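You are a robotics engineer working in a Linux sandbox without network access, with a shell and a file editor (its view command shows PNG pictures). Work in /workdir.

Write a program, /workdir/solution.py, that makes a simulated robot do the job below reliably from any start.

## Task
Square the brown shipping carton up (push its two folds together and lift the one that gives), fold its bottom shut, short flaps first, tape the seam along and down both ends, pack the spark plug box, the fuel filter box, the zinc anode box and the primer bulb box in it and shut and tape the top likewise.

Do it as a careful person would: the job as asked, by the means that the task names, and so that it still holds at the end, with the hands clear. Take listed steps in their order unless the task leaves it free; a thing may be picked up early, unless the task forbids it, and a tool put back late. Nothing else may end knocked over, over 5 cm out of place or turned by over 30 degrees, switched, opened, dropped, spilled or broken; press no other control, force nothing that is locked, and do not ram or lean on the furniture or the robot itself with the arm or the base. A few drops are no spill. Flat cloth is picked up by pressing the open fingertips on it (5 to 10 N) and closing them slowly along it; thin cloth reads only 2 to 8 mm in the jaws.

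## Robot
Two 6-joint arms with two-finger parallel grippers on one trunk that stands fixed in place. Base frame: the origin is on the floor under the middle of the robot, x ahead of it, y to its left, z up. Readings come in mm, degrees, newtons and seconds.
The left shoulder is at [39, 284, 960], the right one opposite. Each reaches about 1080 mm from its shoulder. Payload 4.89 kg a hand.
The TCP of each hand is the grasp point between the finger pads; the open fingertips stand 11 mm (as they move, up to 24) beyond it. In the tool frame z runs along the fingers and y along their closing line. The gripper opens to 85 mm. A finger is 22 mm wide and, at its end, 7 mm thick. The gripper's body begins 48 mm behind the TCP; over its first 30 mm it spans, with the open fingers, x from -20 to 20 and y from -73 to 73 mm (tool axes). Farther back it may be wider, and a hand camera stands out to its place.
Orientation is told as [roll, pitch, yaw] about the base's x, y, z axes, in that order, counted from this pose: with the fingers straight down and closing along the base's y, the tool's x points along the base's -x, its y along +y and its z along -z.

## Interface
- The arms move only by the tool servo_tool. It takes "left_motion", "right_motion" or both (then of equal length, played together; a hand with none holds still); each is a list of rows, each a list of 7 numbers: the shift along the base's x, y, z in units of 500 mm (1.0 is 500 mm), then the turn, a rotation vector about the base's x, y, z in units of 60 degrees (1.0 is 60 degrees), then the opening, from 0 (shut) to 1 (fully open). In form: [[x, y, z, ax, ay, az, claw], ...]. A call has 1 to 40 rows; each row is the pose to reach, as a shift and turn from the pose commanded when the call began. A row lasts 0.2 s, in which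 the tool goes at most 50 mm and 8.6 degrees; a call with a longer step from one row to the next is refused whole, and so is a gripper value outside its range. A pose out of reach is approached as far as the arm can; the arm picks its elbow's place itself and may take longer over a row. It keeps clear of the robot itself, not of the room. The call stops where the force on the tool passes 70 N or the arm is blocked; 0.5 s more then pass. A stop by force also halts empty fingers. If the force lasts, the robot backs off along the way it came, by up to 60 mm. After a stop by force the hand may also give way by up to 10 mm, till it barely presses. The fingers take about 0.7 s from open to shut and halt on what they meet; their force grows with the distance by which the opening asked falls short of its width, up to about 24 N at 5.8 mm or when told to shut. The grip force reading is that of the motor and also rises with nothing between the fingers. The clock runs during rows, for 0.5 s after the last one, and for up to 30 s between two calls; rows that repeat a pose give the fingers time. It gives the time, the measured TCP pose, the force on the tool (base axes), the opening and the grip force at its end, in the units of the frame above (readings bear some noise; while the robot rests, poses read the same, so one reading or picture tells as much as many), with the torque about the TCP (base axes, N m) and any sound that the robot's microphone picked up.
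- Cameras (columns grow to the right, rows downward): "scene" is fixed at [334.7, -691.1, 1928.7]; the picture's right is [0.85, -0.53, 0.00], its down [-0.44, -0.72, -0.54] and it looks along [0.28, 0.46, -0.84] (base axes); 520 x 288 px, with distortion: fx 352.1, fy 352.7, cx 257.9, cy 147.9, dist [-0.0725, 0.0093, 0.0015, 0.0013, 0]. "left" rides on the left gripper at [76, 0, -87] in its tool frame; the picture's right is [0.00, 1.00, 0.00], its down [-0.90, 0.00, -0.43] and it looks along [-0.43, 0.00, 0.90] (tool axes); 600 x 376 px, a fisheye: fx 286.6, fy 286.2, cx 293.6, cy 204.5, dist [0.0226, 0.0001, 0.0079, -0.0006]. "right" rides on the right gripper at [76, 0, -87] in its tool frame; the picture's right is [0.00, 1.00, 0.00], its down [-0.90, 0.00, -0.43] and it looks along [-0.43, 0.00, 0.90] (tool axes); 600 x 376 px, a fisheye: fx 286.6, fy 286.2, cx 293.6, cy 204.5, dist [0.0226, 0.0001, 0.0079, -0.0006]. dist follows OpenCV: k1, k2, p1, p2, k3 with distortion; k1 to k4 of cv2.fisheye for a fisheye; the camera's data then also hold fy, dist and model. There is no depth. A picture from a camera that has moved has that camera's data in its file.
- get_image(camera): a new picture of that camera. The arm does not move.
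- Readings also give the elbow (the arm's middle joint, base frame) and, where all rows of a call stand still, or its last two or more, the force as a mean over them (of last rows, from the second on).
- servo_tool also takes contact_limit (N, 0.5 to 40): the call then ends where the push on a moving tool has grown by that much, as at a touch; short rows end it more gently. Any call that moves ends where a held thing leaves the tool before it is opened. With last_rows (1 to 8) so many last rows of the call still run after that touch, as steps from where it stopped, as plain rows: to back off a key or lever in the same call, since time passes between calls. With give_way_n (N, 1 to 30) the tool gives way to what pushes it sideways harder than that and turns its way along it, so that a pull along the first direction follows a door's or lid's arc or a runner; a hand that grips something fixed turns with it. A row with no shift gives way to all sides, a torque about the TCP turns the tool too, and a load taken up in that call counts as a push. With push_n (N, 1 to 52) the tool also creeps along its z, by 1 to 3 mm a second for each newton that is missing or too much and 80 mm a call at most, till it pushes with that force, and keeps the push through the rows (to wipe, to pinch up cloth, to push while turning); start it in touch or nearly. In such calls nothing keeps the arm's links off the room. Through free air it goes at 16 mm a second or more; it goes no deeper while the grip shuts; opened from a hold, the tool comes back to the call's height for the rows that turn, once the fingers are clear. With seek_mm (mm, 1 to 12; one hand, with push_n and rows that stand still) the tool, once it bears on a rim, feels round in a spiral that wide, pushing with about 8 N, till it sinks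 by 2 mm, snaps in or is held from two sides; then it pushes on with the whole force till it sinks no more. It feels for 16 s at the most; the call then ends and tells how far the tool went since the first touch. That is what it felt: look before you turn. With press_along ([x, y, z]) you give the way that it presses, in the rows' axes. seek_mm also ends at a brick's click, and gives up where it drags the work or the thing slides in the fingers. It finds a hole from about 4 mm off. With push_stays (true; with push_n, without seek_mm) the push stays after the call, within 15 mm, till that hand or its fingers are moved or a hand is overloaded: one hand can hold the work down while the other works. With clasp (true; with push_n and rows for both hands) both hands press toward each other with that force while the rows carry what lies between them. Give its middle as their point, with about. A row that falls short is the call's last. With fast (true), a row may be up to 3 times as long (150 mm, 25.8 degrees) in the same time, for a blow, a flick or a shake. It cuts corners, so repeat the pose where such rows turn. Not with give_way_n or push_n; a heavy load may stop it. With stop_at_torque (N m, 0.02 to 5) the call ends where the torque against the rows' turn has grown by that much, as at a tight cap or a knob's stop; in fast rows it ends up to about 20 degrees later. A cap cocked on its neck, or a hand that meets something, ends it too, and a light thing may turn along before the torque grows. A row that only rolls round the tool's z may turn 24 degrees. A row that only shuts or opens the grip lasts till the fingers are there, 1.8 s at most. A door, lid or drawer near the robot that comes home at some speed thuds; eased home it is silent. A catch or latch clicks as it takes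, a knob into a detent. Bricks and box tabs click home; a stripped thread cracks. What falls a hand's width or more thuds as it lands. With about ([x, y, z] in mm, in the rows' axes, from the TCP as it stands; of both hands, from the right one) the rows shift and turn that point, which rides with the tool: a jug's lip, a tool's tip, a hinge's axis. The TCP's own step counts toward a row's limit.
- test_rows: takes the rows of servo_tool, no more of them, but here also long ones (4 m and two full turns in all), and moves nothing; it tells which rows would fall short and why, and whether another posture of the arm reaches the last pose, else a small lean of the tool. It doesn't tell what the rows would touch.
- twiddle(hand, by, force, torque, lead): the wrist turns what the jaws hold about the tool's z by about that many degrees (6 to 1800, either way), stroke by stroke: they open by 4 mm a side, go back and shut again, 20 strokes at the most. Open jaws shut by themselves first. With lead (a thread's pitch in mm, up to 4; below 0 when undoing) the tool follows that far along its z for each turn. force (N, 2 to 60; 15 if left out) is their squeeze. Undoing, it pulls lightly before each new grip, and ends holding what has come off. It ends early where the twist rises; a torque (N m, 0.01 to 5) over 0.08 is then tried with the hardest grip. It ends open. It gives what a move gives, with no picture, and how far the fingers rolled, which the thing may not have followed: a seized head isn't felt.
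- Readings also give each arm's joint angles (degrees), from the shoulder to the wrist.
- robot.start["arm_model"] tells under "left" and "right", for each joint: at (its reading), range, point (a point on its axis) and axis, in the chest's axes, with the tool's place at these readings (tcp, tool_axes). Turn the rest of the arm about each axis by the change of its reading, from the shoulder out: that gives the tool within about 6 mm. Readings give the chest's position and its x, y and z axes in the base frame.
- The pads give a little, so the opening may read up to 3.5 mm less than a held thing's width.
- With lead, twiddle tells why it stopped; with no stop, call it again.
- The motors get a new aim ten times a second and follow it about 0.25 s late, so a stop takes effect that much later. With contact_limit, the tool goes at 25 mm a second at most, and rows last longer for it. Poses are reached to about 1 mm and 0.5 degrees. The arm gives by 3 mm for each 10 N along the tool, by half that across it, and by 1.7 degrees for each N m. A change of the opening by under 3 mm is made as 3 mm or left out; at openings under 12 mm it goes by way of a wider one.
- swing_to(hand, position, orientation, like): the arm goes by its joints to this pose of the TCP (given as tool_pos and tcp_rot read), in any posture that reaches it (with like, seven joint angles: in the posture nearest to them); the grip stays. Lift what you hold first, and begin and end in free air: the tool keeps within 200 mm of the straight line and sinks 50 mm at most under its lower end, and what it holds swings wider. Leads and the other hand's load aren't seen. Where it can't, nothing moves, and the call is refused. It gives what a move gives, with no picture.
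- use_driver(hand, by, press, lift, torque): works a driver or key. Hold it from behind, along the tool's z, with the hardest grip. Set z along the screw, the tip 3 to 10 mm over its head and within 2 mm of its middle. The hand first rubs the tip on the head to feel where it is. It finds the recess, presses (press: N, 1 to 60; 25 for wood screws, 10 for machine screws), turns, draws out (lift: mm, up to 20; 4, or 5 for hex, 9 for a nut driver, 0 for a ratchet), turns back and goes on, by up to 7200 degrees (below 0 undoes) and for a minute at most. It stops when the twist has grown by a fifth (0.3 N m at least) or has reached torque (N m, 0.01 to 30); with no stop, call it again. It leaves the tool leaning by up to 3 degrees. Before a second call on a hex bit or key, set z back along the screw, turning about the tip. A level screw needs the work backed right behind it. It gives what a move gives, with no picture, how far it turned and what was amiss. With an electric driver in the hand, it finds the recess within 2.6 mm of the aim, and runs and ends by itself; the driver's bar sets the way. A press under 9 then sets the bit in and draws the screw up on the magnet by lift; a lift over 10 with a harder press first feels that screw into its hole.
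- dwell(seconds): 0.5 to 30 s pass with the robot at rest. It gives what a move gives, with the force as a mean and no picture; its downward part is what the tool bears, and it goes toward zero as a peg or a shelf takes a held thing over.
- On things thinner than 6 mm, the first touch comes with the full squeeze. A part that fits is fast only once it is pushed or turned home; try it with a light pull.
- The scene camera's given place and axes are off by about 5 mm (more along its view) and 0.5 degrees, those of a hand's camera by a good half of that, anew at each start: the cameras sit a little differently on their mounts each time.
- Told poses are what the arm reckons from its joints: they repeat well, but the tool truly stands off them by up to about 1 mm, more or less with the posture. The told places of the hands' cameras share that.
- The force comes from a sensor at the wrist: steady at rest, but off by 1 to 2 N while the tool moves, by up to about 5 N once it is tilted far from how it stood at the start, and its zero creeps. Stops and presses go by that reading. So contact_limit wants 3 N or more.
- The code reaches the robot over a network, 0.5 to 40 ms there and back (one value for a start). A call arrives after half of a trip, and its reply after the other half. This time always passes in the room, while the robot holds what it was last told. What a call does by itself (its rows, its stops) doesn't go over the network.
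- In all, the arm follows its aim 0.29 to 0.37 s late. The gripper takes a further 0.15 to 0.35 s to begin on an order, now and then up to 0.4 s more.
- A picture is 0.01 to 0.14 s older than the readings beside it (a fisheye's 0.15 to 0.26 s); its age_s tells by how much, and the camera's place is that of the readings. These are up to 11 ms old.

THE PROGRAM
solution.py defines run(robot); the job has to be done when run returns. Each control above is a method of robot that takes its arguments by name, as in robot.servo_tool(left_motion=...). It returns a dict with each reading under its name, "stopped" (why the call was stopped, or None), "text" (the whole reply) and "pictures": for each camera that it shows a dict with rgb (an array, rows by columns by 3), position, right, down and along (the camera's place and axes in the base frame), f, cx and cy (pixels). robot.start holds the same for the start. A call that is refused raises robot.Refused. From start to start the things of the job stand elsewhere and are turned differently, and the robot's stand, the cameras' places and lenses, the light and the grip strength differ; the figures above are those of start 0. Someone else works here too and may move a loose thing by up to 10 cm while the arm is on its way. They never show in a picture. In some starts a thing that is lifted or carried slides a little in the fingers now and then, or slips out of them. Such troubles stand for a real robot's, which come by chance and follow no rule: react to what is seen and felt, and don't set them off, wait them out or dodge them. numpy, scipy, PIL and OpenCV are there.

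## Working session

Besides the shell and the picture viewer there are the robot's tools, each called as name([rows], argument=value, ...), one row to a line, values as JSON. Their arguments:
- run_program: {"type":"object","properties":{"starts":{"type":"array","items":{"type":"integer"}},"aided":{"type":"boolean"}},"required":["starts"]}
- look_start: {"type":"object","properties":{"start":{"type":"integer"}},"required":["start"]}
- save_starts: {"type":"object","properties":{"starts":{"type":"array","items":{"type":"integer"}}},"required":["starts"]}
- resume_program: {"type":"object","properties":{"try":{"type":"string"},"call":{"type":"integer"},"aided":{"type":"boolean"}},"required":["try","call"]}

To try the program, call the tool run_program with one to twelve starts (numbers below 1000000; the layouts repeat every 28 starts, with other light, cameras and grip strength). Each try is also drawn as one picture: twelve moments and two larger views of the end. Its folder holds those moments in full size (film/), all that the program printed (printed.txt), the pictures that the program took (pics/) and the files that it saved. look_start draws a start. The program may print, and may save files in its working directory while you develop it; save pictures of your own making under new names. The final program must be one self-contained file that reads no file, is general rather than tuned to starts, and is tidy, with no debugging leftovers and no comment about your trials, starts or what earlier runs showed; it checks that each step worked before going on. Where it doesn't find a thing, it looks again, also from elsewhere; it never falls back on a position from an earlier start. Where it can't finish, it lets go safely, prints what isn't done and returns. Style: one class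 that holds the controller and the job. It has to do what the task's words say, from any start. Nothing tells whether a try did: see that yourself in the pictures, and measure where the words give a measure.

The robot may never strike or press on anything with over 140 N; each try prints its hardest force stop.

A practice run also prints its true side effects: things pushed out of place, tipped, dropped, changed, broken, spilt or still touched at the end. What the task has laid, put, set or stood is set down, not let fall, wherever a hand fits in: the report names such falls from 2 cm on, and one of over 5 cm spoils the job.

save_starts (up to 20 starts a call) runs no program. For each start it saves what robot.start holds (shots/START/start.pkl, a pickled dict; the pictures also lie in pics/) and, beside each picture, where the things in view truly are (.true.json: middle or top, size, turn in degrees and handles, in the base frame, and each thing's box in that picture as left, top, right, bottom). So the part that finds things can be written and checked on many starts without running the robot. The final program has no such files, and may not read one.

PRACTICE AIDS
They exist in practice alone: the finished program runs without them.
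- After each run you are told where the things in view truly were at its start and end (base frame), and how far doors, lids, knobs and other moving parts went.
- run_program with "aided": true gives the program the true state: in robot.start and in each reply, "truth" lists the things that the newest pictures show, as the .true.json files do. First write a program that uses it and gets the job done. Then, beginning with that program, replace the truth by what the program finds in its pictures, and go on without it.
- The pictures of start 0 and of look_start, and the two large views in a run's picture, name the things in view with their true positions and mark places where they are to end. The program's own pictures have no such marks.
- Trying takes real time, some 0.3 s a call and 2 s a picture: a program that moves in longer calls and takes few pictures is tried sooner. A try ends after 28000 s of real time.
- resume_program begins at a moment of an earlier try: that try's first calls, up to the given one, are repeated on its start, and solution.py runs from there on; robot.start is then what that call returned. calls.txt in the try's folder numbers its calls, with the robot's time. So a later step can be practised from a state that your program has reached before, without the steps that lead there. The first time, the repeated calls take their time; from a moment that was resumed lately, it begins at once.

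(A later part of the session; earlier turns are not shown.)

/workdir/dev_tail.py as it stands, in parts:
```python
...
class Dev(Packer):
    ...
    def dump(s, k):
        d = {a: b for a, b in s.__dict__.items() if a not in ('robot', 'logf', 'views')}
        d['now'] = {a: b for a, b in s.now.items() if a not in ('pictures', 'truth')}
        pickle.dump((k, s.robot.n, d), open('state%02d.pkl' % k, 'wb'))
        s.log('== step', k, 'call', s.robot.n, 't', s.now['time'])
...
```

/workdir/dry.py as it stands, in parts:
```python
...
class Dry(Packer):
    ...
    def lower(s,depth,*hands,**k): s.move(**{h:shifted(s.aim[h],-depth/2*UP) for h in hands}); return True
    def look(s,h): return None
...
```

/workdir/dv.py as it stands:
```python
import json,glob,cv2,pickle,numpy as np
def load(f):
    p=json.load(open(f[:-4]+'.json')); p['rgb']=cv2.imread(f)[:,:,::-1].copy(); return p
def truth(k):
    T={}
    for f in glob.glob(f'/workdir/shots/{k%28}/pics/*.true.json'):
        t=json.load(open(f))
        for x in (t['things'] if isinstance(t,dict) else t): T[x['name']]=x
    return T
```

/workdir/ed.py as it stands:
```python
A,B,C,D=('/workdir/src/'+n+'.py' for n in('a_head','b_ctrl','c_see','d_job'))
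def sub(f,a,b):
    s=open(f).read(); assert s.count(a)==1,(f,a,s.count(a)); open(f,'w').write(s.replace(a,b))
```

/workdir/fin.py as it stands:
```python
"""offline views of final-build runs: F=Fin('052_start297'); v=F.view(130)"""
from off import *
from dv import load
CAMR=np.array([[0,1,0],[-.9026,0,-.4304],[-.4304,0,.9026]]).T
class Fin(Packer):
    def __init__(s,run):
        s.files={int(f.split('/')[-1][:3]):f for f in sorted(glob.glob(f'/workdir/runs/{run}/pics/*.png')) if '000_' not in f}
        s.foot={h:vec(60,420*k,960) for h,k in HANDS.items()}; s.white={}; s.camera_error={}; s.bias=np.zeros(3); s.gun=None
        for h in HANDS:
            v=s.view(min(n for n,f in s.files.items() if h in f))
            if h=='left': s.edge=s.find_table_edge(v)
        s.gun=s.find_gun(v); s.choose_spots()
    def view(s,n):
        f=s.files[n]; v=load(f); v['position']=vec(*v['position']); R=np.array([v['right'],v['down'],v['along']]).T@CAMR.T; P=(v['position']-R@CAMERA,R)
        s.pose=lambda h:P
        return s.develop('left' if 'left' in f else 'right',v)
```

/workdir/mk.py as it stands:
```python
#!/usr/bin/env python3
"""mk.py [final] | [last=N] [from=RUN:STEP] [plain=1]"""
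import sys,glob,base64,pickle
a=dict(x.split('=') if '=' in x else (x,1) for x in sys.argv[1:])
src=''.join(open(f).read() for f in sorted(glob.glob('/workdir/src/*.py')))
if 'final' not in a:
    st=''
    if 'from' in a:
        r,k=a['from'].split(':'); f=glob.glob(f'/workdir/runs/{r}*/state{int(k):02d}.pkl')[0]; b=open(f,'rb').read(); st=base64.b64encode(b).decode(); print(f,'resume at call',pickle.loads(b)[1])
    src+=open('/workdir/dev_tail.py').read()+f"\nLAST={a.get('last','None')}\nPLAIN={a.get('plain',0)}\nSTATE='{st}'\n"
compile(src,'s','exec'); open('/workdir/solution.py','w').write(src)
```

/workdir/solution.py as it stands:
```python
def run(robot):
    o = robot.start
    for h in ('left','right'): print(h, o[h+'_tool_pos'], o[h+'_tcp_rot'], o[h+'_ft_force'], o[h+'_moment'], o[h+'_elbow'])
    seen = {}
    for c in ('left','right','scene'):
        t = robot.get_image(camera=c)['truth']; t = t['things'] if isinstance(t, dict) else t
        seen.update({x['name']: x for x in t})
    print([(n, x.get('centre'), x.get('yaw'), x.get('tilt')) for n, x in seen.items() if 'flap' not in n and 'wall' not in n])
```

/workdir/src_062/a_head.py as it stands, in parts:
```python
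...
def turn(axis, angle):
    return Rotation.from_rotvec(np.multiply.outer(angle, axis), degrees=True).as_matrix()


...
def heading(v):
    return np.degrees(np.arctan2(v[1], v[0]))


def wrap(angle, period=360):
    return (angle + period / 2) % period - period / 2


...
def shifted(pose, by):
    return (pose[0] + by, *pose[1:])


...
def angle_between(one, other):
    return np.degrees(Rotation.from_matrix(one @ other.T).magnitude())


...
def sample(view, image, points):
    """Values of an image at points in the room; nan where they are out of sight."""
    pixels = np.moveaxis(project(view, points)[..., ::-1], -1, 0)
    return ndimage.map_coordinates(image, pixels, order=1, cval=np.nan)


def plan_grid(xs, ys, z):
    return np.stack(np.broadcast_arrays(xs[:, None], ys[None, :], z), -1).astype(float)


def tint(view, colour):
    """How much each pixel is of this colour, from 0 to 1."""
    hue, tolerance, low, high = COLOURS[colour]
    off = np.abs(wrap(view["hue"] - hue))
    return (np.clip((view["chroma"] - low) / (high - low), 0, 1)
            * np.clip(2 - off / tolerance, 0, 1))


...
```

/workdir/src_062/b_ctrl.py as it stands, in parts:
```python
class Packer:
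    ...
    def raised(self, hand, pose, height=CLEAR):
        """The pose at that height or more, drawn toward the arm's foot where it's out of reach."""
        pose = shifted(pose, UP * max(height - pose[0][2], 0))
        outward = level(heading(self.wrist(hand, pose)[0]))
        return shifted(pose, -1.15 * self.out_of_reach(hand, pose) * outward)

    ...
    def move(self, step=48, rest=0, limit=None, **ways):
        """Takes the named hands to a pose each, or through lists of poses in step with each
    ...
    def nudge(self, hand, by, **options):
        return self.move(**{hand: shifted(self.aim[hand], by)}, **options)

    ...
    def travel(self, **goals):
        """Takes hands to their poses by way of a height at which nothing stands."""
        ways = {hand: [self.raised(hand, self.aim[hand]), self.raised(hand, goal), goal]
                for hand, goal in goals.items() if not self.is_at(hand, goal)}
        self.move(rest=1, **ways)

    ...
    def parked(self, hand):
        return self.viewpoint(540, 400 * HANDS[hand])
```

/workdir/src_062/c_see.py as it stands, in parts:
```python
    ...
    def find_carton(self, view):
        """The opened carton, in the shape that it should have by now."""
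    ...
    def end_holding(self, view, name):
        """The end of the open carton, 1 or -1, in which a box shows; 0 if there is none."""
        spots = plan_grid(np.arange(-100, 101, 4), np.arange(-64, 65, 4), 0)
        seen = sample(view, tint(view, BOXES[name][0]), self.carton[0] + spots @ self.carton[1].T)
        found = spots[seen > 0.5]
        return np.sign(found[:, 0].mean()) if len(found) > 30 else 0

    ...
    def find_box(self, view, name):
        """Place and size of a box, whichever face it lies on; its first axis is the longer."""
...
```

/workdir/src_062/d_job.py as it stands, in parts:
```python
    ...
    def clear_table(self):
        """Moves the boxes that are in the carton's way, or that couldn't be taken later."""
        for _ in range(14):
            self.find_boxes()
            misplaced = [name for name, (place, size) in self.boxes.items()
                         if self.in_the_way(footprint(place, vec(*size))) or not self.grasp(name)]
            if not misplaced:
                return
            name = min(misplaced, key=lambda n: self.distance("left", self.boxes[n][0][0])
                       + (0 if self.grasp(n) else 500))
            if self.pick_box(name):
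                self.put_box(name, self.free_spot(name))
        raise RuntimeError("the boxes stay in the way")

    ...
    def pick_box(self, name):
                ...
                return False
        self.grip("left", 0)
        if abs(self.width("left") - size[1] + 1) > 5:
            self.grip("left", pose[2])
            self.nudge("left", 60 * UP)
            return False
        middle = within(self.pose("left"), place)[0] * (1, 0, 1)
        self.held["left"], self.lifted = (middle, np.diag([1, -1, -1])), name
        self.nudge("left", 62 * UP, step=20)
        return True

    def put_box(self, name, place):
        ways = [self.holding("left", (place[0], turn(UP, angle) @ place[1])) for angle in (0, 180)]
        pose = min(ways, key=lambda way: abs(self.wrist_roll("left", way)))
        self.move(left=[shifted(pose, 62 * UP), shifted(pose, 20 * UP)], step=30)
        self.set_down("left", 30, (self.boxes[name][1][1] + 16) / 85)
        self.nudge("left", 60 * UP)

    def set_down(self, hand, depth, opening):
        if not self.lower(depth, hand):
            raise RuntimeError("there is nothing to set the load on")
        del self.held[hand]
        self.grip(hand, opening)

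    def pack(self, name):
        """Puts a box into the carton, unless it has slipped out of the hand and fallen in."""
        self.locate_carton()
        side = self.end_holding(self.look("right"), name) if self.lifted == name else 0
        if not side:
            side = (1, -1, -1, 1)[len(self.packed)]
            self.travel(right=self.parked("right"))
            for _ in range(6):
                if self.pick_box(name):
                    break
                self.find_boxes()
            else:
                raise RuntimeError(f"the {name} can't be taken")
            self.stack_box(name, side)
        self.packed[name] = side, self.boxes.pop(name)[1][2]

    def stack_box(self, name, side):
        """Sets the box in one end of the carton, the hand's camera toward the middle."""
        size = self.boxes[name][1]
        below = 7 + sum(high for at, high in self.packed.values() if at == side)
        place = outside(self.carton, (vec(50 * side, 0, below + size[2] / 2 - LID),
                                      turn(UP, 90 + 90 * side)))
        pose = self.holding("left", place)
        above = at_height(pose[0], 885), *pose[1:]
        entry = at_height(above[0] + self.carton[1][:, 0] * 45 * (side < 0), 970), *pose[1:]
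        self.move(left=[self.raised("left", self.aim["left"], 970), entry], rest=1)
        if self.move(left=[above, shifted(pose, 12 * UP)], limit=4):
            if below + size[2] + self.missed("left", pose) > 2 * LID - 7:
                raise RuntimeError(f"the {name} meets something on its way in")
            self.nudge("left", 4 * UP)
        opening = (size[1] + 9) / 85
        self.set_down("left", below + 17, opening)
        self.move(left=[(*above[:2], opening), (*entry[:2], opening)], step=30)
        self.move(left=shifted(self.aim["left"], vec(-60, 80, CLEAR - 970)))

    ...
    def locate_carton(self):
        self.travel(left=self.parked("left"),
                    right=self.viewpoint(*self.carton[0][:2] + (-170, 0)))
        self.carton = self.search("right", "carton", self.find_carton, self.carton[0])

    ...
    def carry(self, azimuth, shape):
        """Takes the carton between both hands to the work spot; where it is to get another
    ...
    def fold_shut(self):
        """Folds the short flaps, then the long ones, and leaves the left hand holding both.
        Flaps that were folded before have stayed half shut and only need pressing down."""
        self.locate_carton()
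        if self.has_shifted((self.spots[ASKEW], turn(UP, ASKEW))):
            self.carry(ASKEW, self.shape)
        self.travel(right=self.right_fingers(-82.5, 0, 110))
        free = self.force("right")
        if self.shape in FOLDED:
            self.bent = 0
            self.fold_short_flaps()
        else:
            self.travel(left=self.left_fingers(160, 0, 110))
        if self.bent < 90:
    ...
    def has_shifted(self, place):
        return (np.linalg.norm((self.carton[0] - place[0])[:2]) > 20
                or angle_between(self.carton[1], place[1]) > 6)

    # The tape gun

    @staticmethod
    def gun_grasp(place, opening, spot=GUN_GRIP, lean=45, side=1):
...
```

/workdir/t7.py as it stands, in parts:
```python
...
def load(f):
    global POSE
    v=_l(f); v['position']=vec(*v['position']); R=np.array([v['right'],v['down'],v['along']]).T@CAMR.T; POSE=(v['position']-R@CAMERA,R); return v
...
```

resume_program(try="062_start436", call=234, aided=true)

```text
start 436: the program ran to its end; ended at 550 s after 3 calls; force stops 0; side effects: kit filter is still touched; picture: runs/064_start436/film.png
truly, at the start (base frame, mm): brown shipping carton middle [810.0, -209.0, 742.0], turned -65.0 degrees; spark plug box middle [850.0, 27.0, 754.0], turned -81.0 degrees; brown shipping carton inside top [770.0, -228.0, 818.0], turned -65.0 degrees; fuel filter box middle [938.0, 127.0, 760.0], turned 119.0 degrees; zinc anode box middle [718.0, 159.0, 755.0], turned 52.0 degrees; primer bulb box middle [684.0, -7.0, 761.0], turned 56.0 degrees; brown shipping carton left bottom flap middle [718.0, -213.0, 748.0], turned to 0.0 degrees (shut 90.0, open 0.0); brown shipping carton front bottom flap middle [730.0, -247.0, 742.0],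 turned to 0.0 degrees (shut 90.0, open 0.0); brown shipping carton back bottom flap middle [794.0, -382.0, 751.0], turned to 0.0 degrees (shut 90.0, open 0.0); brown shipping carton left wall middle [795.0, -177.0, 748.0], turned to 2.0 degrees (shut 90.0, open 0.0); brown shipping carton back wall middle [874.0, -344.0, 751.0], turned to 178.0 degrees (shut 90.0, open 0.0)
truly, at the end (base frame, mm): brown shipping carton middle [803.0, -139.0, 792.0], turned -89.0 degrees; spark plug box middle [725.0, -91.0, 761.0], turned 91.0 degrees; brown shipping carton inside top [726.0, -140.0, 748.0], turned -89.0 degrees; fuel filter box middle [926.0, 289.0, 799.0], turned 121.0 degrees; zinc anode box middle [713.0, 210.0, 755.0], turned 180.0 degrees; primer bulb box middle [832.0, 164.0, 761.0], turned 90.0 degrees; brown shipping carton right top flap middle [727.0, -252.0, 877.0], turned to 1.5 degrees (shut 90.0, open 0.0); bilge enamel tin middle [1270.0, 400.0, 800.0], turned -74.0 degrees; brown shipping carton left wall middle [724.0, -29.0, 793.0], turned to 89.2 degrees (shut 90.0, open 0.0); brown shipping carton left top flap middle [725.0, -30.0, 877.0], turned to 1.4 degrees (shut 90.0, open 0.0); brown shipping carton back top flap middle [650.0, -142.0, 881.0], turned to 0.7 degrees (shut 90.0, open 0.0); brown shipping carton left bottom flap middle [725.0, -67.0, 746.0], turned to 89.7 degrees (shut 90.0, open 0.0); brown shipping carton right wall middle [727.0, -253.0, 793.0], turned to 89.2 degrees (shut 90.0, open 0.0); brown shipping carton front top flap middle [803.0, -139.0, 881.0], turned to 0.2 degrees (shut 90.0, open 0.0)
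truly, parts that move: brown shipping carton left bottom flap turns from 90 (shut) to 0 (open) degrees: 0 at the start, 0 to 93.6 on the way, 89.7 at the end; brown shipping carton front bottom flap turns from 90 (shut) to 0 (open) degrees: 0 at the start, 0 to 90.3 on the way, 90 at the end; brown shipping carton back bottom flap turns from 90 (shut) to 0 (open) degrees: 0 at the start, 0 to 90.3 on the way, 89.9 at the end; brown shipping carton left wall turns from 90 (shut) to 0 (open) degrees: 2 at the start, 2 to 135 on the way, 89.2 at the end; brown shipping carton back wall turns from 90 (shut) to 0 (open) degrees: 178 at the start, 45 to 178 on the way, 90.8 at the end; brown shipping carton left top flap turns from 90 (shut) to 0 (open) degrees: 0 at the start, 0 to 2.2 on the way, 1.4 at the end; brown shipping carton front top flap turns from 90 (shut) to 0 (open) degrees: 0 at the start, -0.2 to 2.9 on the way, 0.2 at the end; brown shipping carton back top flap turns from 90 (shut) to 0 (open) degrees: 0 at the start, -1.7 to 0.9 on the way, 0.7 at the end
left [921.9, 296.9, 837.1] [-0.3, -0.1, -59.6] [0.7, -0.5, -0.5] [0.09, 0.11, -0.01] [437.0, 418.0, 1157.1]
right [627.1, -399.9, 1184.5] [0.0, -8.0, 0.0] [1.0, -0.6, 0.8] [0.08, 0.17, 0.05] [87.1, -419.1, 1383.9]
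[('spark plug box', [725.0, -91.0, 761.0], 91.0, 0), ('brown shipping carton inside', None, -89.0, None), ('fuel filter box', [926.0, 289.0, 799.0], 121.0, 33), ('zinc anode box', [713.0, 210.0, 755.0], 180.0, 0), ('primer bulb box', [832.0, 164.0, 761.0], 90.0, 0), ('bilge enamel tin', [1270.0, 400.0, 800.0], -74.0, 0), ('brown shipping carton', [803.0, -139.0, 792.0], -89.0, 90)]
```

```bash
cd /workdir && cat > t38.py <<'E'
"""is the last packed box seen in the carton? on final runs"""
from fin import *
import sys
for a in sys.argv[1:]:
  for d in sorted(glob.glob(f'runs/{a}*/')):
    F=Fin(d[5:-1]); F.shape=UPRIGHT; F.carton=(F.spots[SQUARE]+52.5*UP,turn(UP,SQUARE)); out=[]
    ns=[n for n,f in F.files.items() if 'right' in f]; 
    lefts=[n for n,f in F.files.items() if 'left' in f]
    for n in ns:
        if not 0.5*ns[-1]<n<0.8*ns[-1]: continue
        v=F.view(n)
        if np.linalg.norm(v['position'][:2]-F.spots[SQUARE][:2]-(-170,0))>25: continue
        keep=F.carton; c=F.find_carton(v)
        if c is None or abs(wrap(heading(c[1][:,0])-91))>10: continue
        spots = plan_grid(np.arange(-100, 101, 4), np.arange(-64, 65, 4), 0)
        out.append('/'.join(str((sample(v, tint(v, b[0]), c[0] + spots @ c[1].T)>0.5).sum()) for b in BOXES.values()))
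    print(d[5:-1],*out,flush=True)
E
(python3 t38.py 062 > /tmp/a.txt 2>&1 &) ; python3 t38.py 059 052_start29 2>&1 | tail -22; cat /tmp/a.txt
```

```text
059_start420 0/0/0/0 0/0/0/0 193/0/0/0 205/126/0/0 203/0/135/0 46/0/115/228
059_start421 0/0/0/0 0/0/0/0 195/0/0/0 205/140/0/0 206/0/124/0 49/1/132/223
059_start422 0/0/0/0 0/0/0/0 190/0/0/0 194/118/0/0 193/0/108/0 44/0/116/230
059_start423 0/0/0/0 0/0/0/0 204/0/0/0 195/108/0/0 201/2/115/0 40/4/105/219
059_start424 0/0/0/0 0/0/0/0 194/0/0/0 203/117/0/0 199/10/127/0 47/2/126/233
059_start425 0/0/0/0 0/0/0/0 200/0/0/0 202/137/0/0 190/0/128/0 46/0/138/218
059_start426 0/0/0/0 0/0/0/0 190/0/0/0 188/112/0/0 186/7/100/0 55/6/114/220
059_start427 0/0/0/0 0/0/0/0 194/0/0/0 199/115/0/0 197/6/114/0 48/2/117/232
059_start428 0/0/0/0 0/0/0/0 191/0/0/0 196/130/0/0 186/6/148/0 46/4/130/213
059_start429 0/0/0/0 0/0/0/0 187/0/0/0 191/119/0/0 193/2/125/0 48/6/127/219
059_start430 432/0/0/0 0/0/0/0 183/0/0/0 187/130/0/0 187/23/154/0
059_start431 0/0/0/0 0/0/0/0 196/0/0/0 187/109/0/0 200/5/134/0 41/11/133/233
052_start290 0/0/0/0 0/0/0/0 190/0/0/0 200/121/0/0 205/5/135/0 46/0/142/219
052_start291 0/0/0/0 0/0/0/0 187/0/0/0 187/110/0/0 187/7/130/0 44/0/135/230
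052_start292 0/0/0/0 0/0/0/0 194/0/0/0 202/127/0/0 203/0/118/0 46/0/116/232
052_start294 0/0/0/0 0/0/0/0 0/0/0/0 188/0/0/0 191/129/0/0 202/8/100/0 57/0/100/220
052_start295 0/0/0/0 0/0/0/0 193/0/0/0 194/132/0/0 200/0/114/0 45/0/113/215
052_start296 0/0/0/0 204/0/0/0 212/128/0/0 199/11/141/0 45/2/147/221
052_start297
052_start298 0/0/0/0 0/0/0/0 186/0/0/0 195/129/0/0 197/0/120/0 28/0/134/206
052_start299 193/0/0/0 191/128/0/0 194/131/0/0 194/1/129/0 43/0/125/215
062_start432 0/0/0/0 0/0/0/0 186/0/0/0 188/131/0/0 186/4/134/0 44/5/120/225
062_start433 0/0/0/0 0/0/0/0 193/0/0/0 200/115/0/0 200/1/113/0 54/0/122/224
062_start434 0/0/0/0 0/0/0/0 179/0/0/0 185/131/0/0 187/127/0/0 185/2/121/0 45/0/120/218
062_start435 0/0/0/0 0/0/0/0 192/0/0/0 204/135/0/0 200/5/124/0 45/2/125/227
062_start436 0/0/0/0 0/0/0/0 196/0/0/0
062_start437 0/0/0/0 0/0/0/0 196/0/0/0 206/144/0/0 196/10/118/0 39/9/117/201
062_start438 0/0/0/0 0/0/0/0 192/0/0/0 194/130/0/0 193/7/113/0 44/2/121/229
062_start439 0/0/0/0 0/0/0/0 186/0/0/0 193/125/0/0 198/5/130/0 51/2/129/211
062_start440 0/0/0/0 0/0/0/0 190/0/0/0 198/103/0/0 199/0/115/0 66/0/124/203
062_start441 0/0/0/0 0/0/0/0 199/0/0/0 199/125/0/0 199/0/114/0 44/0/131/224
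062_start450 0/0/0/0 0/0/0/0 188/0/0/0 195/112/0/0 192/0/123/0 36/0/121/201
062_start458 0/0/0/0 0/0/0/0 195/0/0/0 206/124/0/0 197/9/127/0 44/9/127/231
```

```bash
cd /workdir && cat > /tmp/e.py <<'E'
import sys; sys.path.insert(0,'/workdir')
from ed import *
sub(D,'''        """Moves the boxes that are in the carton's way, or that couldn't be taken later."""
''','''        """Moves the boxes that are in the carton's way, or that couldn't be taken later."""
        self.travel(right=self.parked("right"))
''')
sub(D,'''        self.nudge("left", 62 * UP, step=20)
''','''        self.nudge("left", 105 * UP, step=20)
''')
sub(D,'''        self.move(left=[shifted(pose, 62 * UP), shifted(pose, 20 * UP)], step=30)
        self.set_down("left", 30, (self.boxes[name][1][1] + 16) / 85)
''','''        self.move(left=[shifted(pose, 105 * UP), shifted(pose, 65 * UP)], step=30)
        self.set_down("left", 75, (self.boxes[name][1][1] + 16) / 85)
''')
sub(D,'''        side = self.end_holding(self.look("right"), name) if self.lifted == name else 0
        if not side:
            side = (1, -1, -1, 1)[len(self.packed)]
            self.travel(right=self.parked("right"))
''','''        if self.lifted != name or not self.end_holding(self.look("right"), name):
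            if self.is_off_spot(SQUARE):
                self.clear_table()
                self.carry(SQUARE, UPRIGHT)
            self.travel(right=self.parked("right"))
''')
sub(D,'''            self.stack_box(name, side)
        self.packed''','''            self.stack_box(name, (1, -1, -1, 1)[len(self.packed)])
            self.locate_carton()
        side = self.end_holding(self.look("right"), name)
        if not side:
            raise RuntimeError(f"the {name} doesn't show in the carton")
        self.packed''')
sub(D,'''        """Sets the box in one end of the carton, the hand's camera toward the middle."""
''','''        """Sets the box in one end of the carton, the hand's camera toward the middle. It comes
        from high up, as it may have slid in the fingers and hang lower."""
''')
sub(D,'''        self.move(left=[self.raised("left", self.aim["left"], 970), entry], rest=1)
''','''        self.travel(left=entry)
''')
sub(D,'''        if self.has_shifted((self.spots[ASKEW], turn(UP, ASKEW))):
''','''        if self.is_off_spot(ASKEW):
''')
sub(D,'''                or angle_between(self.carton[1], place[1]) > 6)
''','''                or angle_between(self.carton[1], place[1]) > 6)

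    def is_off_spot(self, azimuth):
        return self.has_shifted((self.spots[azimuth], turn(UP, azimuth)))
''')
E
python3 /tmp/e.py; cat t13.py; cat dry.py | head -80
```

```text
from dry import *
import dry,sys
for a in sys.argv[1:]:
    edge,gy=map(float,a.split(',')); az=ASKEW
    s=Dry(); s.edge=edge; s.gun=(V(edge+230,gy,769),turn(UP,10)); s.choose_spots(); s.shape=LYING; s.carton=(s.flat_spot[0]+(0,50,73.5),turn(UP,91))
    s.boxes={n:((V(700,300,760),turn(UP,0)),BOXES[n][1]) for n in BOXES}
    def pick(n): s.held['left']=(V(-12,0,5),np.diag([1,-1,-1])); s.travel(left=(V(700,300,840),tool(-UP,level(180)),0)); return True
    s.pick_box=pick
    s.travel(left=s.parked('left'),right=s.parked('right')); s.reset(); print(a,s.spots)
    def sub(name):
        f=getattr(s,name)
        def g(): f(); print('     %-9s'%name[:9],s.report()[:112])
        setattr(s,name,g)
    for n in ('fold_shut','pick_gun','tape','put_gun_back','is_sealed'): sub(n)
    for k,(n,f) in enumerate(s.steps()):
        if k<3: continue
        f(); r=s.report()
        if k==14: s.fold_shut()
        if k in (4,6,9,10,15): print('  %2d %-9s'%(k,n[:9]),r[:112])
"""kinematic dry run of the program's steps"""
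import glob,pickle,numpy as np,collections,traceback,sys
src=''.join(open(f).read() for f in sorted(glob.glob('/workdir/src/*.py'))).replace('raise RuntimeError(','str(')
exec(compile(src,'prog','exec'))
np.set_printoptions(precision=1,suppress=True,linewidth=200)
V=vec
ST=pickle.load(open('/workdir/shots/20/start.pkl','rb'))
def geom(h,p,Q):
    s=HANDS[h]; foot=V(60,420*s,960); z=Q[:,2]; w3=p-242*z; r=w3-foot
    n=level(heading(r)+90+s*np.degrees(np.arcsin(min(1,134/np.hypot(*r[:2]))))); f=np.cross(n,UP)
    c=np.cross(z,n); d=unit(c); w2=w3-100*d; a,b=(w2-foot)@f,(w2-foot)[2]; D=np.hypot(a,b)
    ang=np.arctan2(b,a)+np.arccos(np.clip((D*D+425**2-392**2)/(2*425*D),-1,1))
    m=s*n; el=foot+425*(f*np.cos(ang)+UP*np.sin(ang))-7*m; w1=w2+127*m; j2=foot-138*m; eu=el-131*m
    caps={'sh':(foot,j2-20*m,60),'up':(j2,eu,52),'el':(eu-20*m,el,58),'fo':(el,w1,40),'w1':(w1+10*m,w2,42),'w2':(w2-20*d,w3,42),'w3':(w3-20*z,p-90*z,42),
      'cam':(p+Q@(40,0,-95),p+Q@(76,0,-95),28),'fin':(p-60*z,p-10*z,20)}
    roll=heading(n@Q[:,1::-1])
    return caps,817-D,roll,np.degrees(np.arcsin(min(1,np.linalg.norm(c))))
t=np.linspace(0,1,10)[:,None]
def pts(c): return np.vstack([a+t*(b-a) for a,b,r in c.values()]),np.repeat([r for a,b,r in c.values()],10),np.repeat(list(c),10)
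def clear(L,R):
    (a,ra,na),(b,rb,nb)=pts(L),pts(R); D=np.linalg.norm(a[:,None]-b[None],axis=2)-ra[:,None]-rb[None]
    i,j=np.unravel_index(D.argmin(),D.shape); return round(D[i,j]),str(na[i]),str(nb[j])
class Dry(Packer):
    def __init__(s):
        class R: start=ST
        Packer.__init__(s,R); s.reset(); s.edge=600
    def reset(s): s.worst=(999,); s.slack={h:(999,) for h in HANDS}; s.wr=(0,); s.sing=(90,); s.minx=(999,)
    def pose(s,h): return s.aim[h][:2] if hasattr(s,'aim') else Packer.pose(s,h)
    def send(s,rows,limit):
        f=sys._getframe()
        while f.f_code.co_filename!='prog' or f.f_code.co_name in('move','nudge','send',"roll","roll_on","sweep",'travel','lower','grip'): 
            f=f.f_back
            if f is None: break
        where=f'{f.f_code.co_name[:5]}:{f.f_lineno}' if f else ''
        for k,row in enumerate(rows):
            s.aim.update(row)
            if k%2==0 or k==len(rows)-1:
                g={h:geom(h,*s.aim[h][:2]) for h in HANDS}
                for h in HANDS:
                    s.slack[h]=min(s.slack[h],(round(g[h][1]),where)); s.wr=max(s.wr,(round(abs(g[h][2])),h[0],where)); s.sing=min(s.sing,(round(g[h][3]),h[0],where))
                    s.minx=min(s.minx,(round(min(g[h][0][k][1][0] for k in('fo','w1','w2'))),h[0],where))
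                s.worst=min(s.worst,(*clear(g['left'][0],g['right'][0]),where))
    def press(s,*a): pass
    def lower(s,depth,*hands,**k): s.move(**{h:shifted(s.aim[h],-depth/2*UP) for h in hands}); return True
    def look(s,h): return None
    def find_carton(s,v): return s.carton
    def find_gun(s,v,*a): return s.gun
    def find_flat_carton(s,v): return s.flat
    def find_box(s,v,n): return s.boxes[n]
    def check_gun(s): return 1
    def is_taped(s,v,k): return 1
    def roll_on(s,*a): s.roll(*a)
    def report(s):
        j=lambda x:' '.join(map(str,x))
        r=f"clr {j(s.worst):26s} L {j(s.slack['left']):15s} R {j(s.slack['right']):15s} roll {j(s.wr):17s} sing {j(s.sing):16s} minx {j(s.minx)}"; s.reset(); return r
```

```bash
cd /workdir && sed -i "s/    def check_gun(s): return 1/    def check_gun(s): return 1\n    def end_holding(s,v,n): return [1,-1,-1,1][len(s.packed)]/" dry.py && python3 t13.py 640,-560 720,-450 600,-600 2>&1 | grep -E "pack|^[0-9]" ; ./mk.py; grep -n "^== step" runs/058_start4/log.txt | head -20
```

```text
640,-560 {91.0: array([ 725., -141.,  740.]), 135.0: array([ 725., -115.,  740.])}
   9 pack the  clr 202 cam fin stack:826      L 15 stack:826    R 143 locat:913   roll 120 l stack:833   sing 88 l locat:913   
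  10 pack the  clr 185 w3 fin stack:827       L 13 stack:826    R 143 locat:913   roll 61 l stack:834    sing 88 l locat:913   
720,-450 {91.0: array([804. , -39.5, 740. ]), 135.0: array([ 804., -115.,  740.])}
   9 pack the  clr 326 cam fin stack:826      L 13 stack:826    R 48 locat:913    roll 112 l stack:833   sing 87 r locat:913   
  10 pack the  clr 310 w3 fin stack:827       L 14 stack:826    R 48 locat:913    roll 70 l stack:834    sing 87 r locat:913   
600,-600 {91.0: array([ 725., -141.,  740.]), 135.0: array([ 725., -115.,  740.])}
   9 pack the  clr 202 cam fin stack:826      L 15 stack:826    R 143 locat:913   roll 120 l stack:833   sing 88 l locat:913   
  10 pack the  clr 185 w3 fin stack:827       L 13 stack:826    R 143 locat:913   roll 61 l stack:834    sing 88 l locat:913   
1:== step 0 call 0 t 0.0
7:== step 1 call 3 t 2.3
104:== step 2 call 67 t 139.5
140:== step 3 call 98 t 216.1
152:== step 4 call 106 t 245.4
164:== step 5 call 114 t 272.4
289:== step 6 call 203 t 454.9
303:== step 7 call 213 t 487.1
315:== step 8 call 221 t 515.5
327:== step 9 call 229 t 544.0
344:== step 10 call 242 t 576.6
363:== step 11 call 257 t 615.0
382:== step 12 call 272 t 652.6
401:== step 13 call 287 t 687.5
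415:== step 14 call 297 t 718.4
544:== step 15 call 388 t 903.5
547:== step 99 call 389 t 908.6
```

```bash
cd /workdir && cat > mkstate.py <<'E'
"""dev state for resuming a final run: mkstate.py RUN CALL STEP SHAPE AZ [packed count] [lifted] -> runs/RUN/stateSTEP.pkl; then ./mk.py from=RUN:STEP"""
from fin import *
import sys
run,call,step,shape,az=sys.argv[1:6]; F=Fin(run); shape=eval(shape); az=eval(az)
k=int(sys.argv[6]) if len(sys.argv)>6 else 0
ST=pickle.load(open('/workdir/shots/20/start.pkl','rb'))
d=dict(edge=F.edge,gun=F.gun,flat_spot=F.flat_spot,flat=F.flat_spot,spots=F.spots,shape=shape,white=F.white,camera_error=F.camera_error,
  carton=(F.spots[az]+(shape[0][2]/2-shape[1][2])*UP,turn(UP,az)),now={a:b for a,b in ST.items() if a not in('pictures','truth')},
  packed={n:(s,BOXES[n][1][2]) for n,s in list(zip(BOXES,(1,-1,-1,1)))[:k]},lifted=list(BOXES)[int(sys.argv[7])] if len(sys.argv)>7 else None)
n=max(n for n,f in F.files.items() if 'left' in f and F.view(n)['position'][2]>1240 and F.view(n)['position'][1]<200 and n<100); v=F.view(n)
d['boxes']={b:F.find_box(v,b) for b in list(BOXES)[k:]}; print({b:x and x[0][0] for b,x in d['boxes'].items()})
pickle.dump((int(step),int(call),d),open(f'runs/{run}/state{int(step):02d}.pkl','wb'))
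E
python3 mkstate.py 062_start436 227 10 UPRIGHT SQUARE 1 0 && ./mk.py from=062_start436:10 last=13
```

```text
{'fuel filter box': array([925.1, 285.5, 760. ]), 'zinc anode box': array([712. , 208.1, 755. ]), 'primer bulb box': array([830.8, 162.2, 761. ])}
/workdir/runs/062_start436/state10.pkl resume at call 227
```

resume_program(try="062_start436", call=227, aided=true)

```text
start 436: the program ran to its end; ended at 647 s after 47 calls; force stops 0; side effects: none; picture: runs/065_start436/film.png
truly, at the start (base frame, mm): brown shipping carton middle [810.0, -209.0, 742.0], turned -65.0 degrees; spark plug box middle [850.0, 27.0, 754.0], turned -81.0 degrees; brown shipping carton inside top [770.0, -228.0, 818.0], turned -65.0 degrees; fuel filter box middle [938.0, 127.0, 760.0], turned 119.0 degrees; zinc anode box middle [718.0, 159.0, 755.0], turned 52.0 degrees; primer bulb box middle [684.0, -7.0, 761.0], turned 56.0 degrees; brown shipping carton left bottom flap middle [718.0, -213.0, 748.0], turned to 0.0 degrees (shut 90.0, open 0.0); brown shipping carton front bottom flap middle [730.0, -247.0, 742.0], turned to 0.0 degrees (shut 90.0, open 0.0); brown shipping carton back bottom flap middle [794.0, -382.0, 751.0], turned to 0.0 degrees (shut 90.0, open 0.0); brown shipping carton left wall middle [795.0, -177.0, 748.0], turned to 2.0 degrees (shut 90.0, open 0.0); brown shipping carton back wall middle [874.0, -344.0, 751.0], turned to 178.0 degrees (shut 90.0, open 0.0)
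truly, at the end (base frame, mm): brown shipping carton middle [803.0, -139.0, 792.0], turned -89.0 degrees; spark plug box middle [725.0, -91.0, 761.0], turned 91.0 degrees; brown shipping carton inside top [726.0, -140.0, 748.0], turned -89.0 degrees; fuel filter box middle [728.0, -181.0, 767.0], turned 91.0 degrees; zinc anode box middle [727.0, -191.0, 802.0], turned 90.0 degrees; primer bulb box middle [727.0, -91.0, 796.0], turned -90.0 degrees; brown shipping carton back top flap middle [649.0, -143.0, 881.0], turned to 0.7 degrees (shut 90.0, open 0.0); brown shipping carton left top flap middle [725.0, -30.0, 877.0], turned to 1.4 degrees (shut 90.0, open 0.0); brown shipping carton right top flap middle [727.0, -252.0, 877.0], turned to 1.4 degrees (shut 90.0, open 0.0); brown shipping carton front top flap middle [803.0, -139.0, 881.0], turned to 0.2 degrees (shut 90.0, open 0.0); brown shipping carton back wall middle [649.0, -143.0, 793.0], turned to 90.8 degrees (shut 90.0, open 0.0); brown shipping carton left wall middle [724.0, -29.0, 792.0], turned to 89.2 degrees (shut 90.0, open 0.0); brown shipping carton right wall middle [727.0, -253.0, 792.0], turned to 89.2 degrees (shut 90.0, open 0.0); brown shipping carton back bottom flap middle [687.0, -142.0, 742.0], turned to 89.9 degrees (shut 90.0, open 0.0)
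truly, parts that move: brown shipping carton left bottom flap turns from 90 (shut) to 0 (open) degrees: 0 at the start, 0 to 93.6 on the way, 89.7 at the end; brown shipping carton front bottom flap turns from 90 (shut) to 0 (open) degrees: 0 at the start, 0 to 90.3 on the way, 89.9 at the end; brown shipping carton back bottom flap turns from 90 (shut) to 0 (open) degrees: 0 at the start, 0 to 90.3 on the way, 89.9 at the end; brown shipping carton left wall turns from 90 (shut) to 0 (open) degrees: 2 at the start, 2 to 135 on the way, 89.2 at the end; brown shipping carton back wall turns from 90 (shut) to 0 (open) degrees: 178 at the start, 45 to 178 on the way, 90.8 at the end; brown shipping carton left top flap turns from 90 (shut) to 0 (open) degrees: 0 at the start, 0 to 2.2 on the way, 1.4 at the end; brown shipping carton front top flap turns from 90 (shut) to 0 (open) degrees: 0 at the start, -0.2 to 2.9 on the way, 0.2 at the end; brown shipping carton back top flap turns from 90 (shut) to 0 (open) degrees: 0 at the start, -1.7 to 0.9 on the way, 0.7 at the end
The carton is packed and taped.
calls 274 t 647.5 803,-139,792 -89.0 90 W89 B90,90,90,90 T1,1,0,1
```

```bash
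cd /workdir && sed -n 1,26p runs/065_start436/log.txt | cut -c1-140; python3 mkstate.py 062_start436 242 10 UPRIGHT SQUARE 1 1 && ./mk.py from=062_start436:10 last=13
```

```text
== step 10 call 227 t 536.4
-- pack the fuel filter box
228 PIC ['right'] locate_carton:915>search:640
   carton (array([ 726.9, -141. ,  792.5]), np.float64(90.7)) expected [ 725.  -141.   792.5] 803,-139,792 -89.0 90 W89 B-,-,-,90 T1,2,0,1
229 t539 pack:802>travel:446 L 627,400,1184 F 0.8,-1.0,-0.4 g85 R 627,-400,1185 F 0.3,-0.3,1.0 g85 | 803,-139,792 -89.0 90 W89 B-,-,-,90 T1,
230 t542 pick_box:759>travel:446 L 919,295,880 F -0.4,-0.1,0.1 g58 R 627,-399,1184 F 0.9,-0.8,0.3 g85 | 803,-139,792 -89.0 90 W89 B90,-,-,90
231 PIC ['left'] pack:804>pick_box:760
    fuel filter box (array([928.6, 287.1, 760. ]), np.float64(120.2), (80.0, 42.0, 40.0)) [928.0, 286.0, 760.0] 120.0
232 t544 pack:804>pick_box:766 L 923,298,825 F 0.6,-0.2,0.5 g58 R 627,-399,1184 F 0.5,-0.7,1.0 g85 | 803,-139,792 -89.0 90 W89 B90,-,-,90 T1
233 t547 pack:804>pick_box:767 L 923,297,776 F 0.0,-0.2,0.0 g58 R 627,-399,1184 F 0.5,-0.9,1.3 g85 | 803,-139,792 -89.0 90 W89 B90,-,-,90 T1
234 t549 pick_box:772>grip:422 L 923,297,776 F 0.2,0.1,0.2 g42 R 627,-399,1184 F 0.6,-1.0,0.8 g85 | 803,-139,792 -89.0 90 W89 B90,-,-,90 T1,
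235 t551 pack:804>pick_box:779 L 923,297,881 F 0.4,-0.2,-0.8 g42 R 627,-399,1184 F 0.5,-0.7,0.9 g85 | 803,-139,792 -89.0 90 W89 B90,-,-,90 T
236 t555 stack_box:826>travel:446 L 727,-135,970 F 0.5,-0.4,-0.9 g42 R 627,-399,1184 F 0.7,-0.6,0.8 g85 | 803,-139,792 -89.0 90 W89 B90,-,90
237 t562 pack:809>stack_box:827 L 728,-180,822 F 0.7,0.3,0.6 g42 R 627,-399,1184 F 1.0,-0.4,0.7 g85 | 803,-139,792 -89.0 90 W89 B90,90,90,90
238 t563 pack:809>stack_box:830 L 727,-179,826 F 0.5,-0.5,-1.1 g42 R 627,-399,1184 F 0.7,-0.6,0.6 g85 | 803,-139,792 -89.0 90 W89 B90,90,90,
239 t564 set_down:790>lower:426 L 728,-179,822 F 0.2,-0.7,-0.3 g42 R 627,-399,1184 F 0.8,-0.5,0.8 g85 | 803,-139,792 -89.0 90 W89 B90,90,90,
240 t566 set_down:793>grip:422 L 728,-179,822 F 0.1,-1.1,-0.4 g51 R 627,-399,1184 F 1.0,-0.3,0.7 g85 | 803,-139,792 -89.0 90 W89 B90,90,90,9
241 t568 pack:809>stack_box:833 L 727,-134,970 F 0.2,-0.3,-1.0 g51 R 627,-399,1184 F 1.3,-0.8,0.4 g85 | 803,-139,792 -89.0 90 W89 B90,90,90,
242 t569 pack:809>stack_box:834 L 667,-54,1040 F 0.2,-0.4,-0.6 g51 R 628,-399,1184 F 0.5,-0.8,0.2 g85 | 803,-139,792 -89.0 90 W89 B90,90,90,
243 t573 locate_carton:913>travel:446 L 627,400,1184 F 0.4,-1.3,-0.7 g85 R 644,-142,1184 F 0.3,-1.0,0.9 g85 | 803,-139,792 -89.0 90 W89 B90,
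244 PIC ['right'] locate_carton:915>search:640
   carton (array([ 726.8, -141.2,  792.5]), np.float64(90.7)) expected [ 726.9 -141.   792.5] 803,-139,792 -89.0 90 W89 B90,90,90,90 T1,1,0,
== step 11 call 244 t 572.7
-- pack the zinc anode box
   carton (array([ 726.8, -141.2,  792.5]), np.float64(90.7)) expected [ 726.8 -141.2  792.5] 803,-139,792 -89.0 90 W89 B90,90,90,90 T1,1,0,
245 t575 pack:802>travel:446 L 627,400,1184 F 0.4,-1.3,-1.0 g85 R 628,-400,1184 F 0.7,-0.5,1.1 g85 | 803,-139,792 -89.0 90 W89 B90,90,90,90 
{'fuel filter box': array([925.1, 285.5, 760. ]), 'zinc anode box': array([712. , 208.1, 755. ]), 'primer bulb box': array([830.8, 162.2, 761. ])}
/workdir/runs/062_start436/state10.pkl resume at call 242
```

resume_program(try="062_start436", call=242, aided=true)

```text
start 436: the program ran to its end; ended at 752 s after 75 calls; force stops 0; side effects: none; picture: runs/066_start436/film.png
truly, at the start (base frame, mm): brown shipping carton middle [810.0, -209.0, 742.0], turned -65.0 degrees; spark plug box middle [850.0, 27.0, 754.0], turned -81.0 degrees; brown shipping carton inside top [770.0, -228.0, 818.0], turned -65.0 degrees; fuel filter box middle [938.0, 127.0, 760.0], turned 119.0 degrees; zinc anode box middle [718.0, 159.0, 755.0], turned 52.0 degrees; primer bulb box middle [684.0, -7.0, 761.0], turned 56.0 degrees; brown shipping carton left bottom flap middle [718.0, -213.0, 748.0], turned to 0.0 degrees (shut 90.0, open 0.0); brown shipping carton front bottom flap middle [730.0, -247.0, 742.0], turned to 0.0 degrees (shut 90.0, open 0.0); brown shipping carton back bottom flap middle [794.0, -382.0, 751.0], turned to 0.0 degrees (shut 90.0, open 0.0); brown shipping carton left wall middle [795.0, -177.0,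 748.0], turned to 2.0 degrees (shut 90.0, open 0.0); brown shipping carton back wall middle [874.0, -344.0, 751.0], turned to 178.0 degrees (shut 90.0, open 0.0)
truly, at the end (base frame, mm): brown shipping carton middle [802.0, -139.0, 792.0], turned -89.0 degrees; spark plug box middle [724.0, -89.0, 761.0], turned 92.0 degrees; brown shipping carton inside top [725.0, -140.0, 748.0], turned -89.0 degrees; fuel filter box middle [727.0, -192.0, 767.0], turned 91.0 degrees; zinc anode box middle [728.0, -192.0, 802.0], turned 91.0 degrees; primer bulb box middle [725.0, -93.0, 796.0], turned -90.0 degrees; brown shipping carton back top flap middle [649.0, -143.0, 881.0], turned to 0.7 degrees (shut 90.0, open 0.0); brown shipping carton left top flap middle [724.0, -30.0, 877.0], turned to 1.5 degrees (shut 90.0, open 0.0); brown shipping carton right top flap middle [727.0, -252.0, 877.0], turned to 1.3 degrees (shut 90.0, open 0.0); brown shipping carton front top flap middle [802.0, -139.0, 881.0], turned to 0.2 degrees (shut 90.0, open 0.0); brown shipping carton back wall middle [649.0, -143.0, 793.0], turned to 90.8 degrees (shut 90.0, open 0.0); brown shipping carton left wall middle [723.0, -29.0, 793.0], turned to 89.2 degrees (shut 90.0, open 0.0); brown shipping carton right wall middle [727.0, -253.0, 793.0], turned to 89.2 degrees (shut 90.0, open 0.0); brown shipping carton back bottom flap middle [687.0, -143.0, 742.0], turned to 89.9 degrees (shut 90.0, open 0.0)
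truly, parts that move: brown shipping carton left bottom flap turns from 90 (shut) to 0 (open) degrees: 0 at the start, 0 to 89.7 on the way, 89.7 at the end; brown shipping carton front bottom flap turns from 90 (shut) to 0 (open) degrees: 0 at the start, 0 to 90 on the way, 89.9 at the end; brown shipping carton back bottom flap turns from 90 (shut) to 0 (open) degrees: 0 at the start, 0 to 89.9 on the way, 89.9 at the end; brown shipping carton left wall turns from 90 (shut) to 0 (open) degrees: 2 at the start, 2 to 89.2 on the way, 89.2 at the end; brown shipping carton back wall turns from 90 (shut) to 0 (open) degrees: 178 at the start, 90.8 to 178 on the way, 90.8 at the end; brown shipping carton left top flap turns from 90 (shut) to 0 (open) degrees: 3.8 at the start, 1.5 to 3.8 on the way, 1.5 at the end; brown shipping carton front top flap turns from 90 (shut) to 0 (open) degrees: 0.3 at the start, 0.2 to 0.3 on the way, 0.2 at the end; brown shipping carton back top flap turns from 90 (shut) to 0 (open) degrees: 0.7 at the start, 0.7 to 0.7 on the way, 0.7 at the end
The carton is packed and taped.
calls 317 t 752.0 802,-139,792 -89.0 90 W89 B90,90,90,90 T2,1,0,1
```

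```bash
cd /workdir; grep -H "Trouble" runs/05[29]*/printed.txt runs/062*/printed.txt | grep -v "can't get" | cut -c6-140; grep -H "STOP.*left the" runs/0[345]*/log.txt | awk '{print $1,$2,$3}' | cut -c6- | head -40; python3 leaf.py 062
```

```text
052_start294/printed.txt:Trouble while trying to pack the spark plug box: stopped in row 20 (left hand): the held thing left the tool; 
052_start294/printed.txt:Trouble while trying to shut and tape the top: stopped in row 7 (right hand): the held thing left the tool; th
052_start296/printed.txt:Trouble while trying to shut and tape the top: stopped in row 10 (right hand): the held thing left the tool; t
052_start297/printed.txt:Trouble while trying to shut and tape the bottom: the gun is not as it should be in the hand
052_start297/printed.txt:Trouble while trying to shut and tape the bottom: the carton is not to be seen
052_start297/printed.txt:Trouble while trying to shut and tape the bottom: the carton is not to be seen
052_start297/printed.txt:Trouble while trying to shut and tape the bottom: the carton is not to be seen
052_start299/printed.txt:Trouble while trying to pack the zinc anode box: stopped in row 4 (left hand): the held thing left the tool; t
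052_start299/printed.txt:Trouble while trying to shut and tape the top: stopped in row 6 (right hand): the held thing left the tool; th
052_start302/printed.txt:Trouble while trying to shut and tape the bottom: the tape doesn't run all the way
052_start302/printed.txt:Trouble while trying to shut and tape the bottom: stopped in row 6 (right hand): the held thing left the tool;
059_start420/printed.txt:Trouble while trying to shut and tape the bottom: stopped in row 22 (right hand): the held thing left the tool
059_start422/printed.txt:Trouble while trying to turn the carton back: the hands don't get down beside the carton
059_start422/printed.txt:Trouble while trying to turn the carton back: the hands don't get down beside the carton
059_start422/printed.txt:Trouble while trying to turn the carton back: the hands don't get down beside the carton
059_start423/printed.txt:Trouble while trying to make room for the carton: stopped in row 4 (left hand): the held thing left the tool; 
059_start423/printed.txt:Trouble while trying to shut and tape the bottom: stopped in row 6 (right hand): the held thing left the tool;
059_start430/printed.txt:Trouble while trying to shut and tape the bottom: the tape doesn't run all the way
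059_start430/printed.txt:Trouble while trying to shut and tape the top: the carton hasn't stayed where it was folded
059_start430/printed.txt:Trouble while trying to shut and tape the top: the far flap is not under the fingers
059_start430/printed.txt:Trouble while trying to shut and tape the top: the far flap is not under the fingers
059_start430/printed.txt:Trouble while trying to shut and tape the top: the far flap is not under the fingers
059_start431/printed.txt:Trouble while trying to make room for the carton: there is nothing firm under the fingers
062_start433/printed.txt:Trouble while trying to shut and tape the bottom: stopped in row 17 (right hand): the held thing left the tool
062_start433/printed.txt:Trouble while trying to shut and tape the top: stopped in row 6 (right hand): the held thing left the tool; th
062_start434/printed.txt:Trouble while trying to pack the zinc anode box: stopped in row 10 (left hand): the held thing left the tool; 
034_start20/log.txt:160 t328 tape:1042>hold_aside:996
038_start20/log.txt:91 t219 carry:865>sweep:839
042_start13/log.txt:163 t370 tape:1112>hold_aside:1051
042_start2/log.txt:129 t292 tape:1112>hold_aside:1051
042_start21/log.txt:160 t367 seal:1139>pick_gun:1018
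042_start23/log.txt:154 t351 tape:1112>hold_aside:1051
042_start23/log.txt:218 t527 pack:751>pick_box:730
042_start4/log.txt:163 t366 tape:1112>hold_aside:1051
042_start9/log.txt:181 t415 tape:1112>hold_aside:1051
043_start21/log.txt:161 t366 seal:1208>pick_gun:1036
045_start21/log.txt:184 t409 tape:1178>hold_aside:1117
050_start23/log.txt:177 t394 pick_gun:1053
051_start21/log.txt:160 t368 tape:1213>hold_aside:1153
051_start21/log.txt:225 t540 pack:775>pick_box:752
051_start21/log.txt:375 t885 seal:1243>put_gun_back:1069
051_start3/log.txt:10 t18 clear_table:684>put_box:758
051_start3/log.txt:242 t596 pack:775>pick_box:752
051_start6/log.txt:178 t392 tape:1213>hold_aside:1153
051_start7/log.txt:140 t312 tape:1213>hold_aside:1153
053_start297/log.txt:155 t346 tape:1236>hold_aside:1176
053_start302/log.txt:204 t502 pack:798>stack_box:810
053_start302/log.txt:302 t730 seal:1265>pick_gun:1074
053_start302/log.txt:388 t908 seal:1267>put_gun_back:1090
058_start22/log.txt:131 t295 tape:1265>hold_aside:1203
058_start26/log.txt:10 t16 clear_table:703>put_box:777
058_start297/log.txt:156 t347 tape:1265>hold_aside:1203
058_start4/log.txt:172 t385 tape:1265>hold_aside:1203
12 062_start432 [1246. -210.  -95.] 0.98 moved [ 1. -1. -0.] 0.99
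13 062_start433 [1144. -209.  -83.] 0.98 moved [0. 2. 0.] 0.98
14 062_start434 [1245. -345. -105.] 0.98 moved [-2.  0.  0.] 0.98
15 062_start435 [1215. -165.  -91.] 0.98 moved [ 1. -1. -0.] 0.99
16 062_start436 [1187. -263.  -82.] 0.98 moved [ 2.  1. -0.] 0.98
17 062_start437 [1206.  -92.  -90.] 0.99 moved [-1. -0.  0.] 0.99
18 062_start438 [1142. -154.  -77.] 0.98 moved [-1. -1.  0.] 0.99
19 062_start439 [1074. -395.  -88.] 0.99 moved [0. 0. 0.] 0.96
20 062_start440 [1163. -119.  -91.] 0.99 moved [-0. -1.  0.] 0.99
21 062_start441 [1316.  192. -102.] 0.33 moved [ 24. -71.  23.] 0.43
2 062_start450 [1074. -277.  -96.] 0.99 moved [ 0.  0. -0.] 0.99
10 062_start458 [1192.  -55.  -85.] 0.99 moved [ 0. -0. -0.] 0.99/workdir/leaf.py:18: RuntimeWarning: Mean of empty slice
  TEX[k]=np.nanmean([(lambda a:a-np.nanmedian(a))(grab(v,grey(v,sig),(1073,-277,-96),face(k))) for v in vs],0)
```

```bash
cd /workdir && for x in 051_start21:375 053_start302:388 053_start302:302 050_start23:177 042_start21:160; do r=${x%:*}; n=${x#*:}; echo $x; grep -E "^($((n-2))|$((n-1))|$n) " runs/$r/log.txt | sed -E 's/ L [^R]*R/ R/; s/\|.*(STOP.{22}).*/\1/; s/\|.*//' ; done
```

```text
051_start21:375
373 t876 seal:1242>tape:1224 R 778,-136,1121 F 2.3,1.8,-5.7 g22 
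374 t879 seal:1243>put_gun_back:1067 R 899,-520,951 F 0.7,-0.1,-3.3 g22 
375 t885 seal:1243>put_gun_back:1069 R 899,-520,951 F 0.3,-0.6,-0.1 g0 STOP stopped in row 26 (ri
053_start302:388
386 t902 seal:1266>tape:1247 R 739,-133,1121 F -2.0,1.5,-5.7 g22 
387 t906 seal:1267>put_gun_back:1088 R 858,-520,949 F -0.9,-1.0,-3.0 g22 
388 t908 seal:1267>put_gun_back:1090 R 858,-519,949 F -1.4,0.3,0.9 g0 STOP stopped in row 5 (rig
053_start302:302
300 t720 seal:1265>pick_gun:1072 R 786,-513,819 F -0.7,0.0,-4.1 g22 
301 t722 seal:1265>pick_gun:1073 R 857,-520,951 F -1.1,-0.3,-3.7 g22 
302 t730 seal:1265>pick_gun:1074 R 857,-520,951 F -0.8,-0.7,0.4 g0 STOP stopped in row 31 (ri
050_start23:177
175 t387 pick_gun:1051 R 762,-482,819 F -2.0,-1.0,-6.4 g22 
176 t389 pick_gun:1052 R 810,-521,950 F 0.2,0.4,-4.7 g22 
177 t394 pick_gun:1053 R 810,-520,950 F 0.2,-0.5,-1.4 g0 STOP stopped in row 24 (ri
042_start21:160
158 t363 pick_gun:1013>grip:401 R 923,-519,769 F 1.9,1.6,-0.8 g22 
159 t365 seal:1139>pick_gun:1017 R 922,-519,848 F 0.9,2.5,-5.7 g22 
160 t367 seal:1139>pick_gun:1018 R 919,-519,998 F 1.6,1.8,-1.2 g0 STOP stopped in row 5 (rig
```

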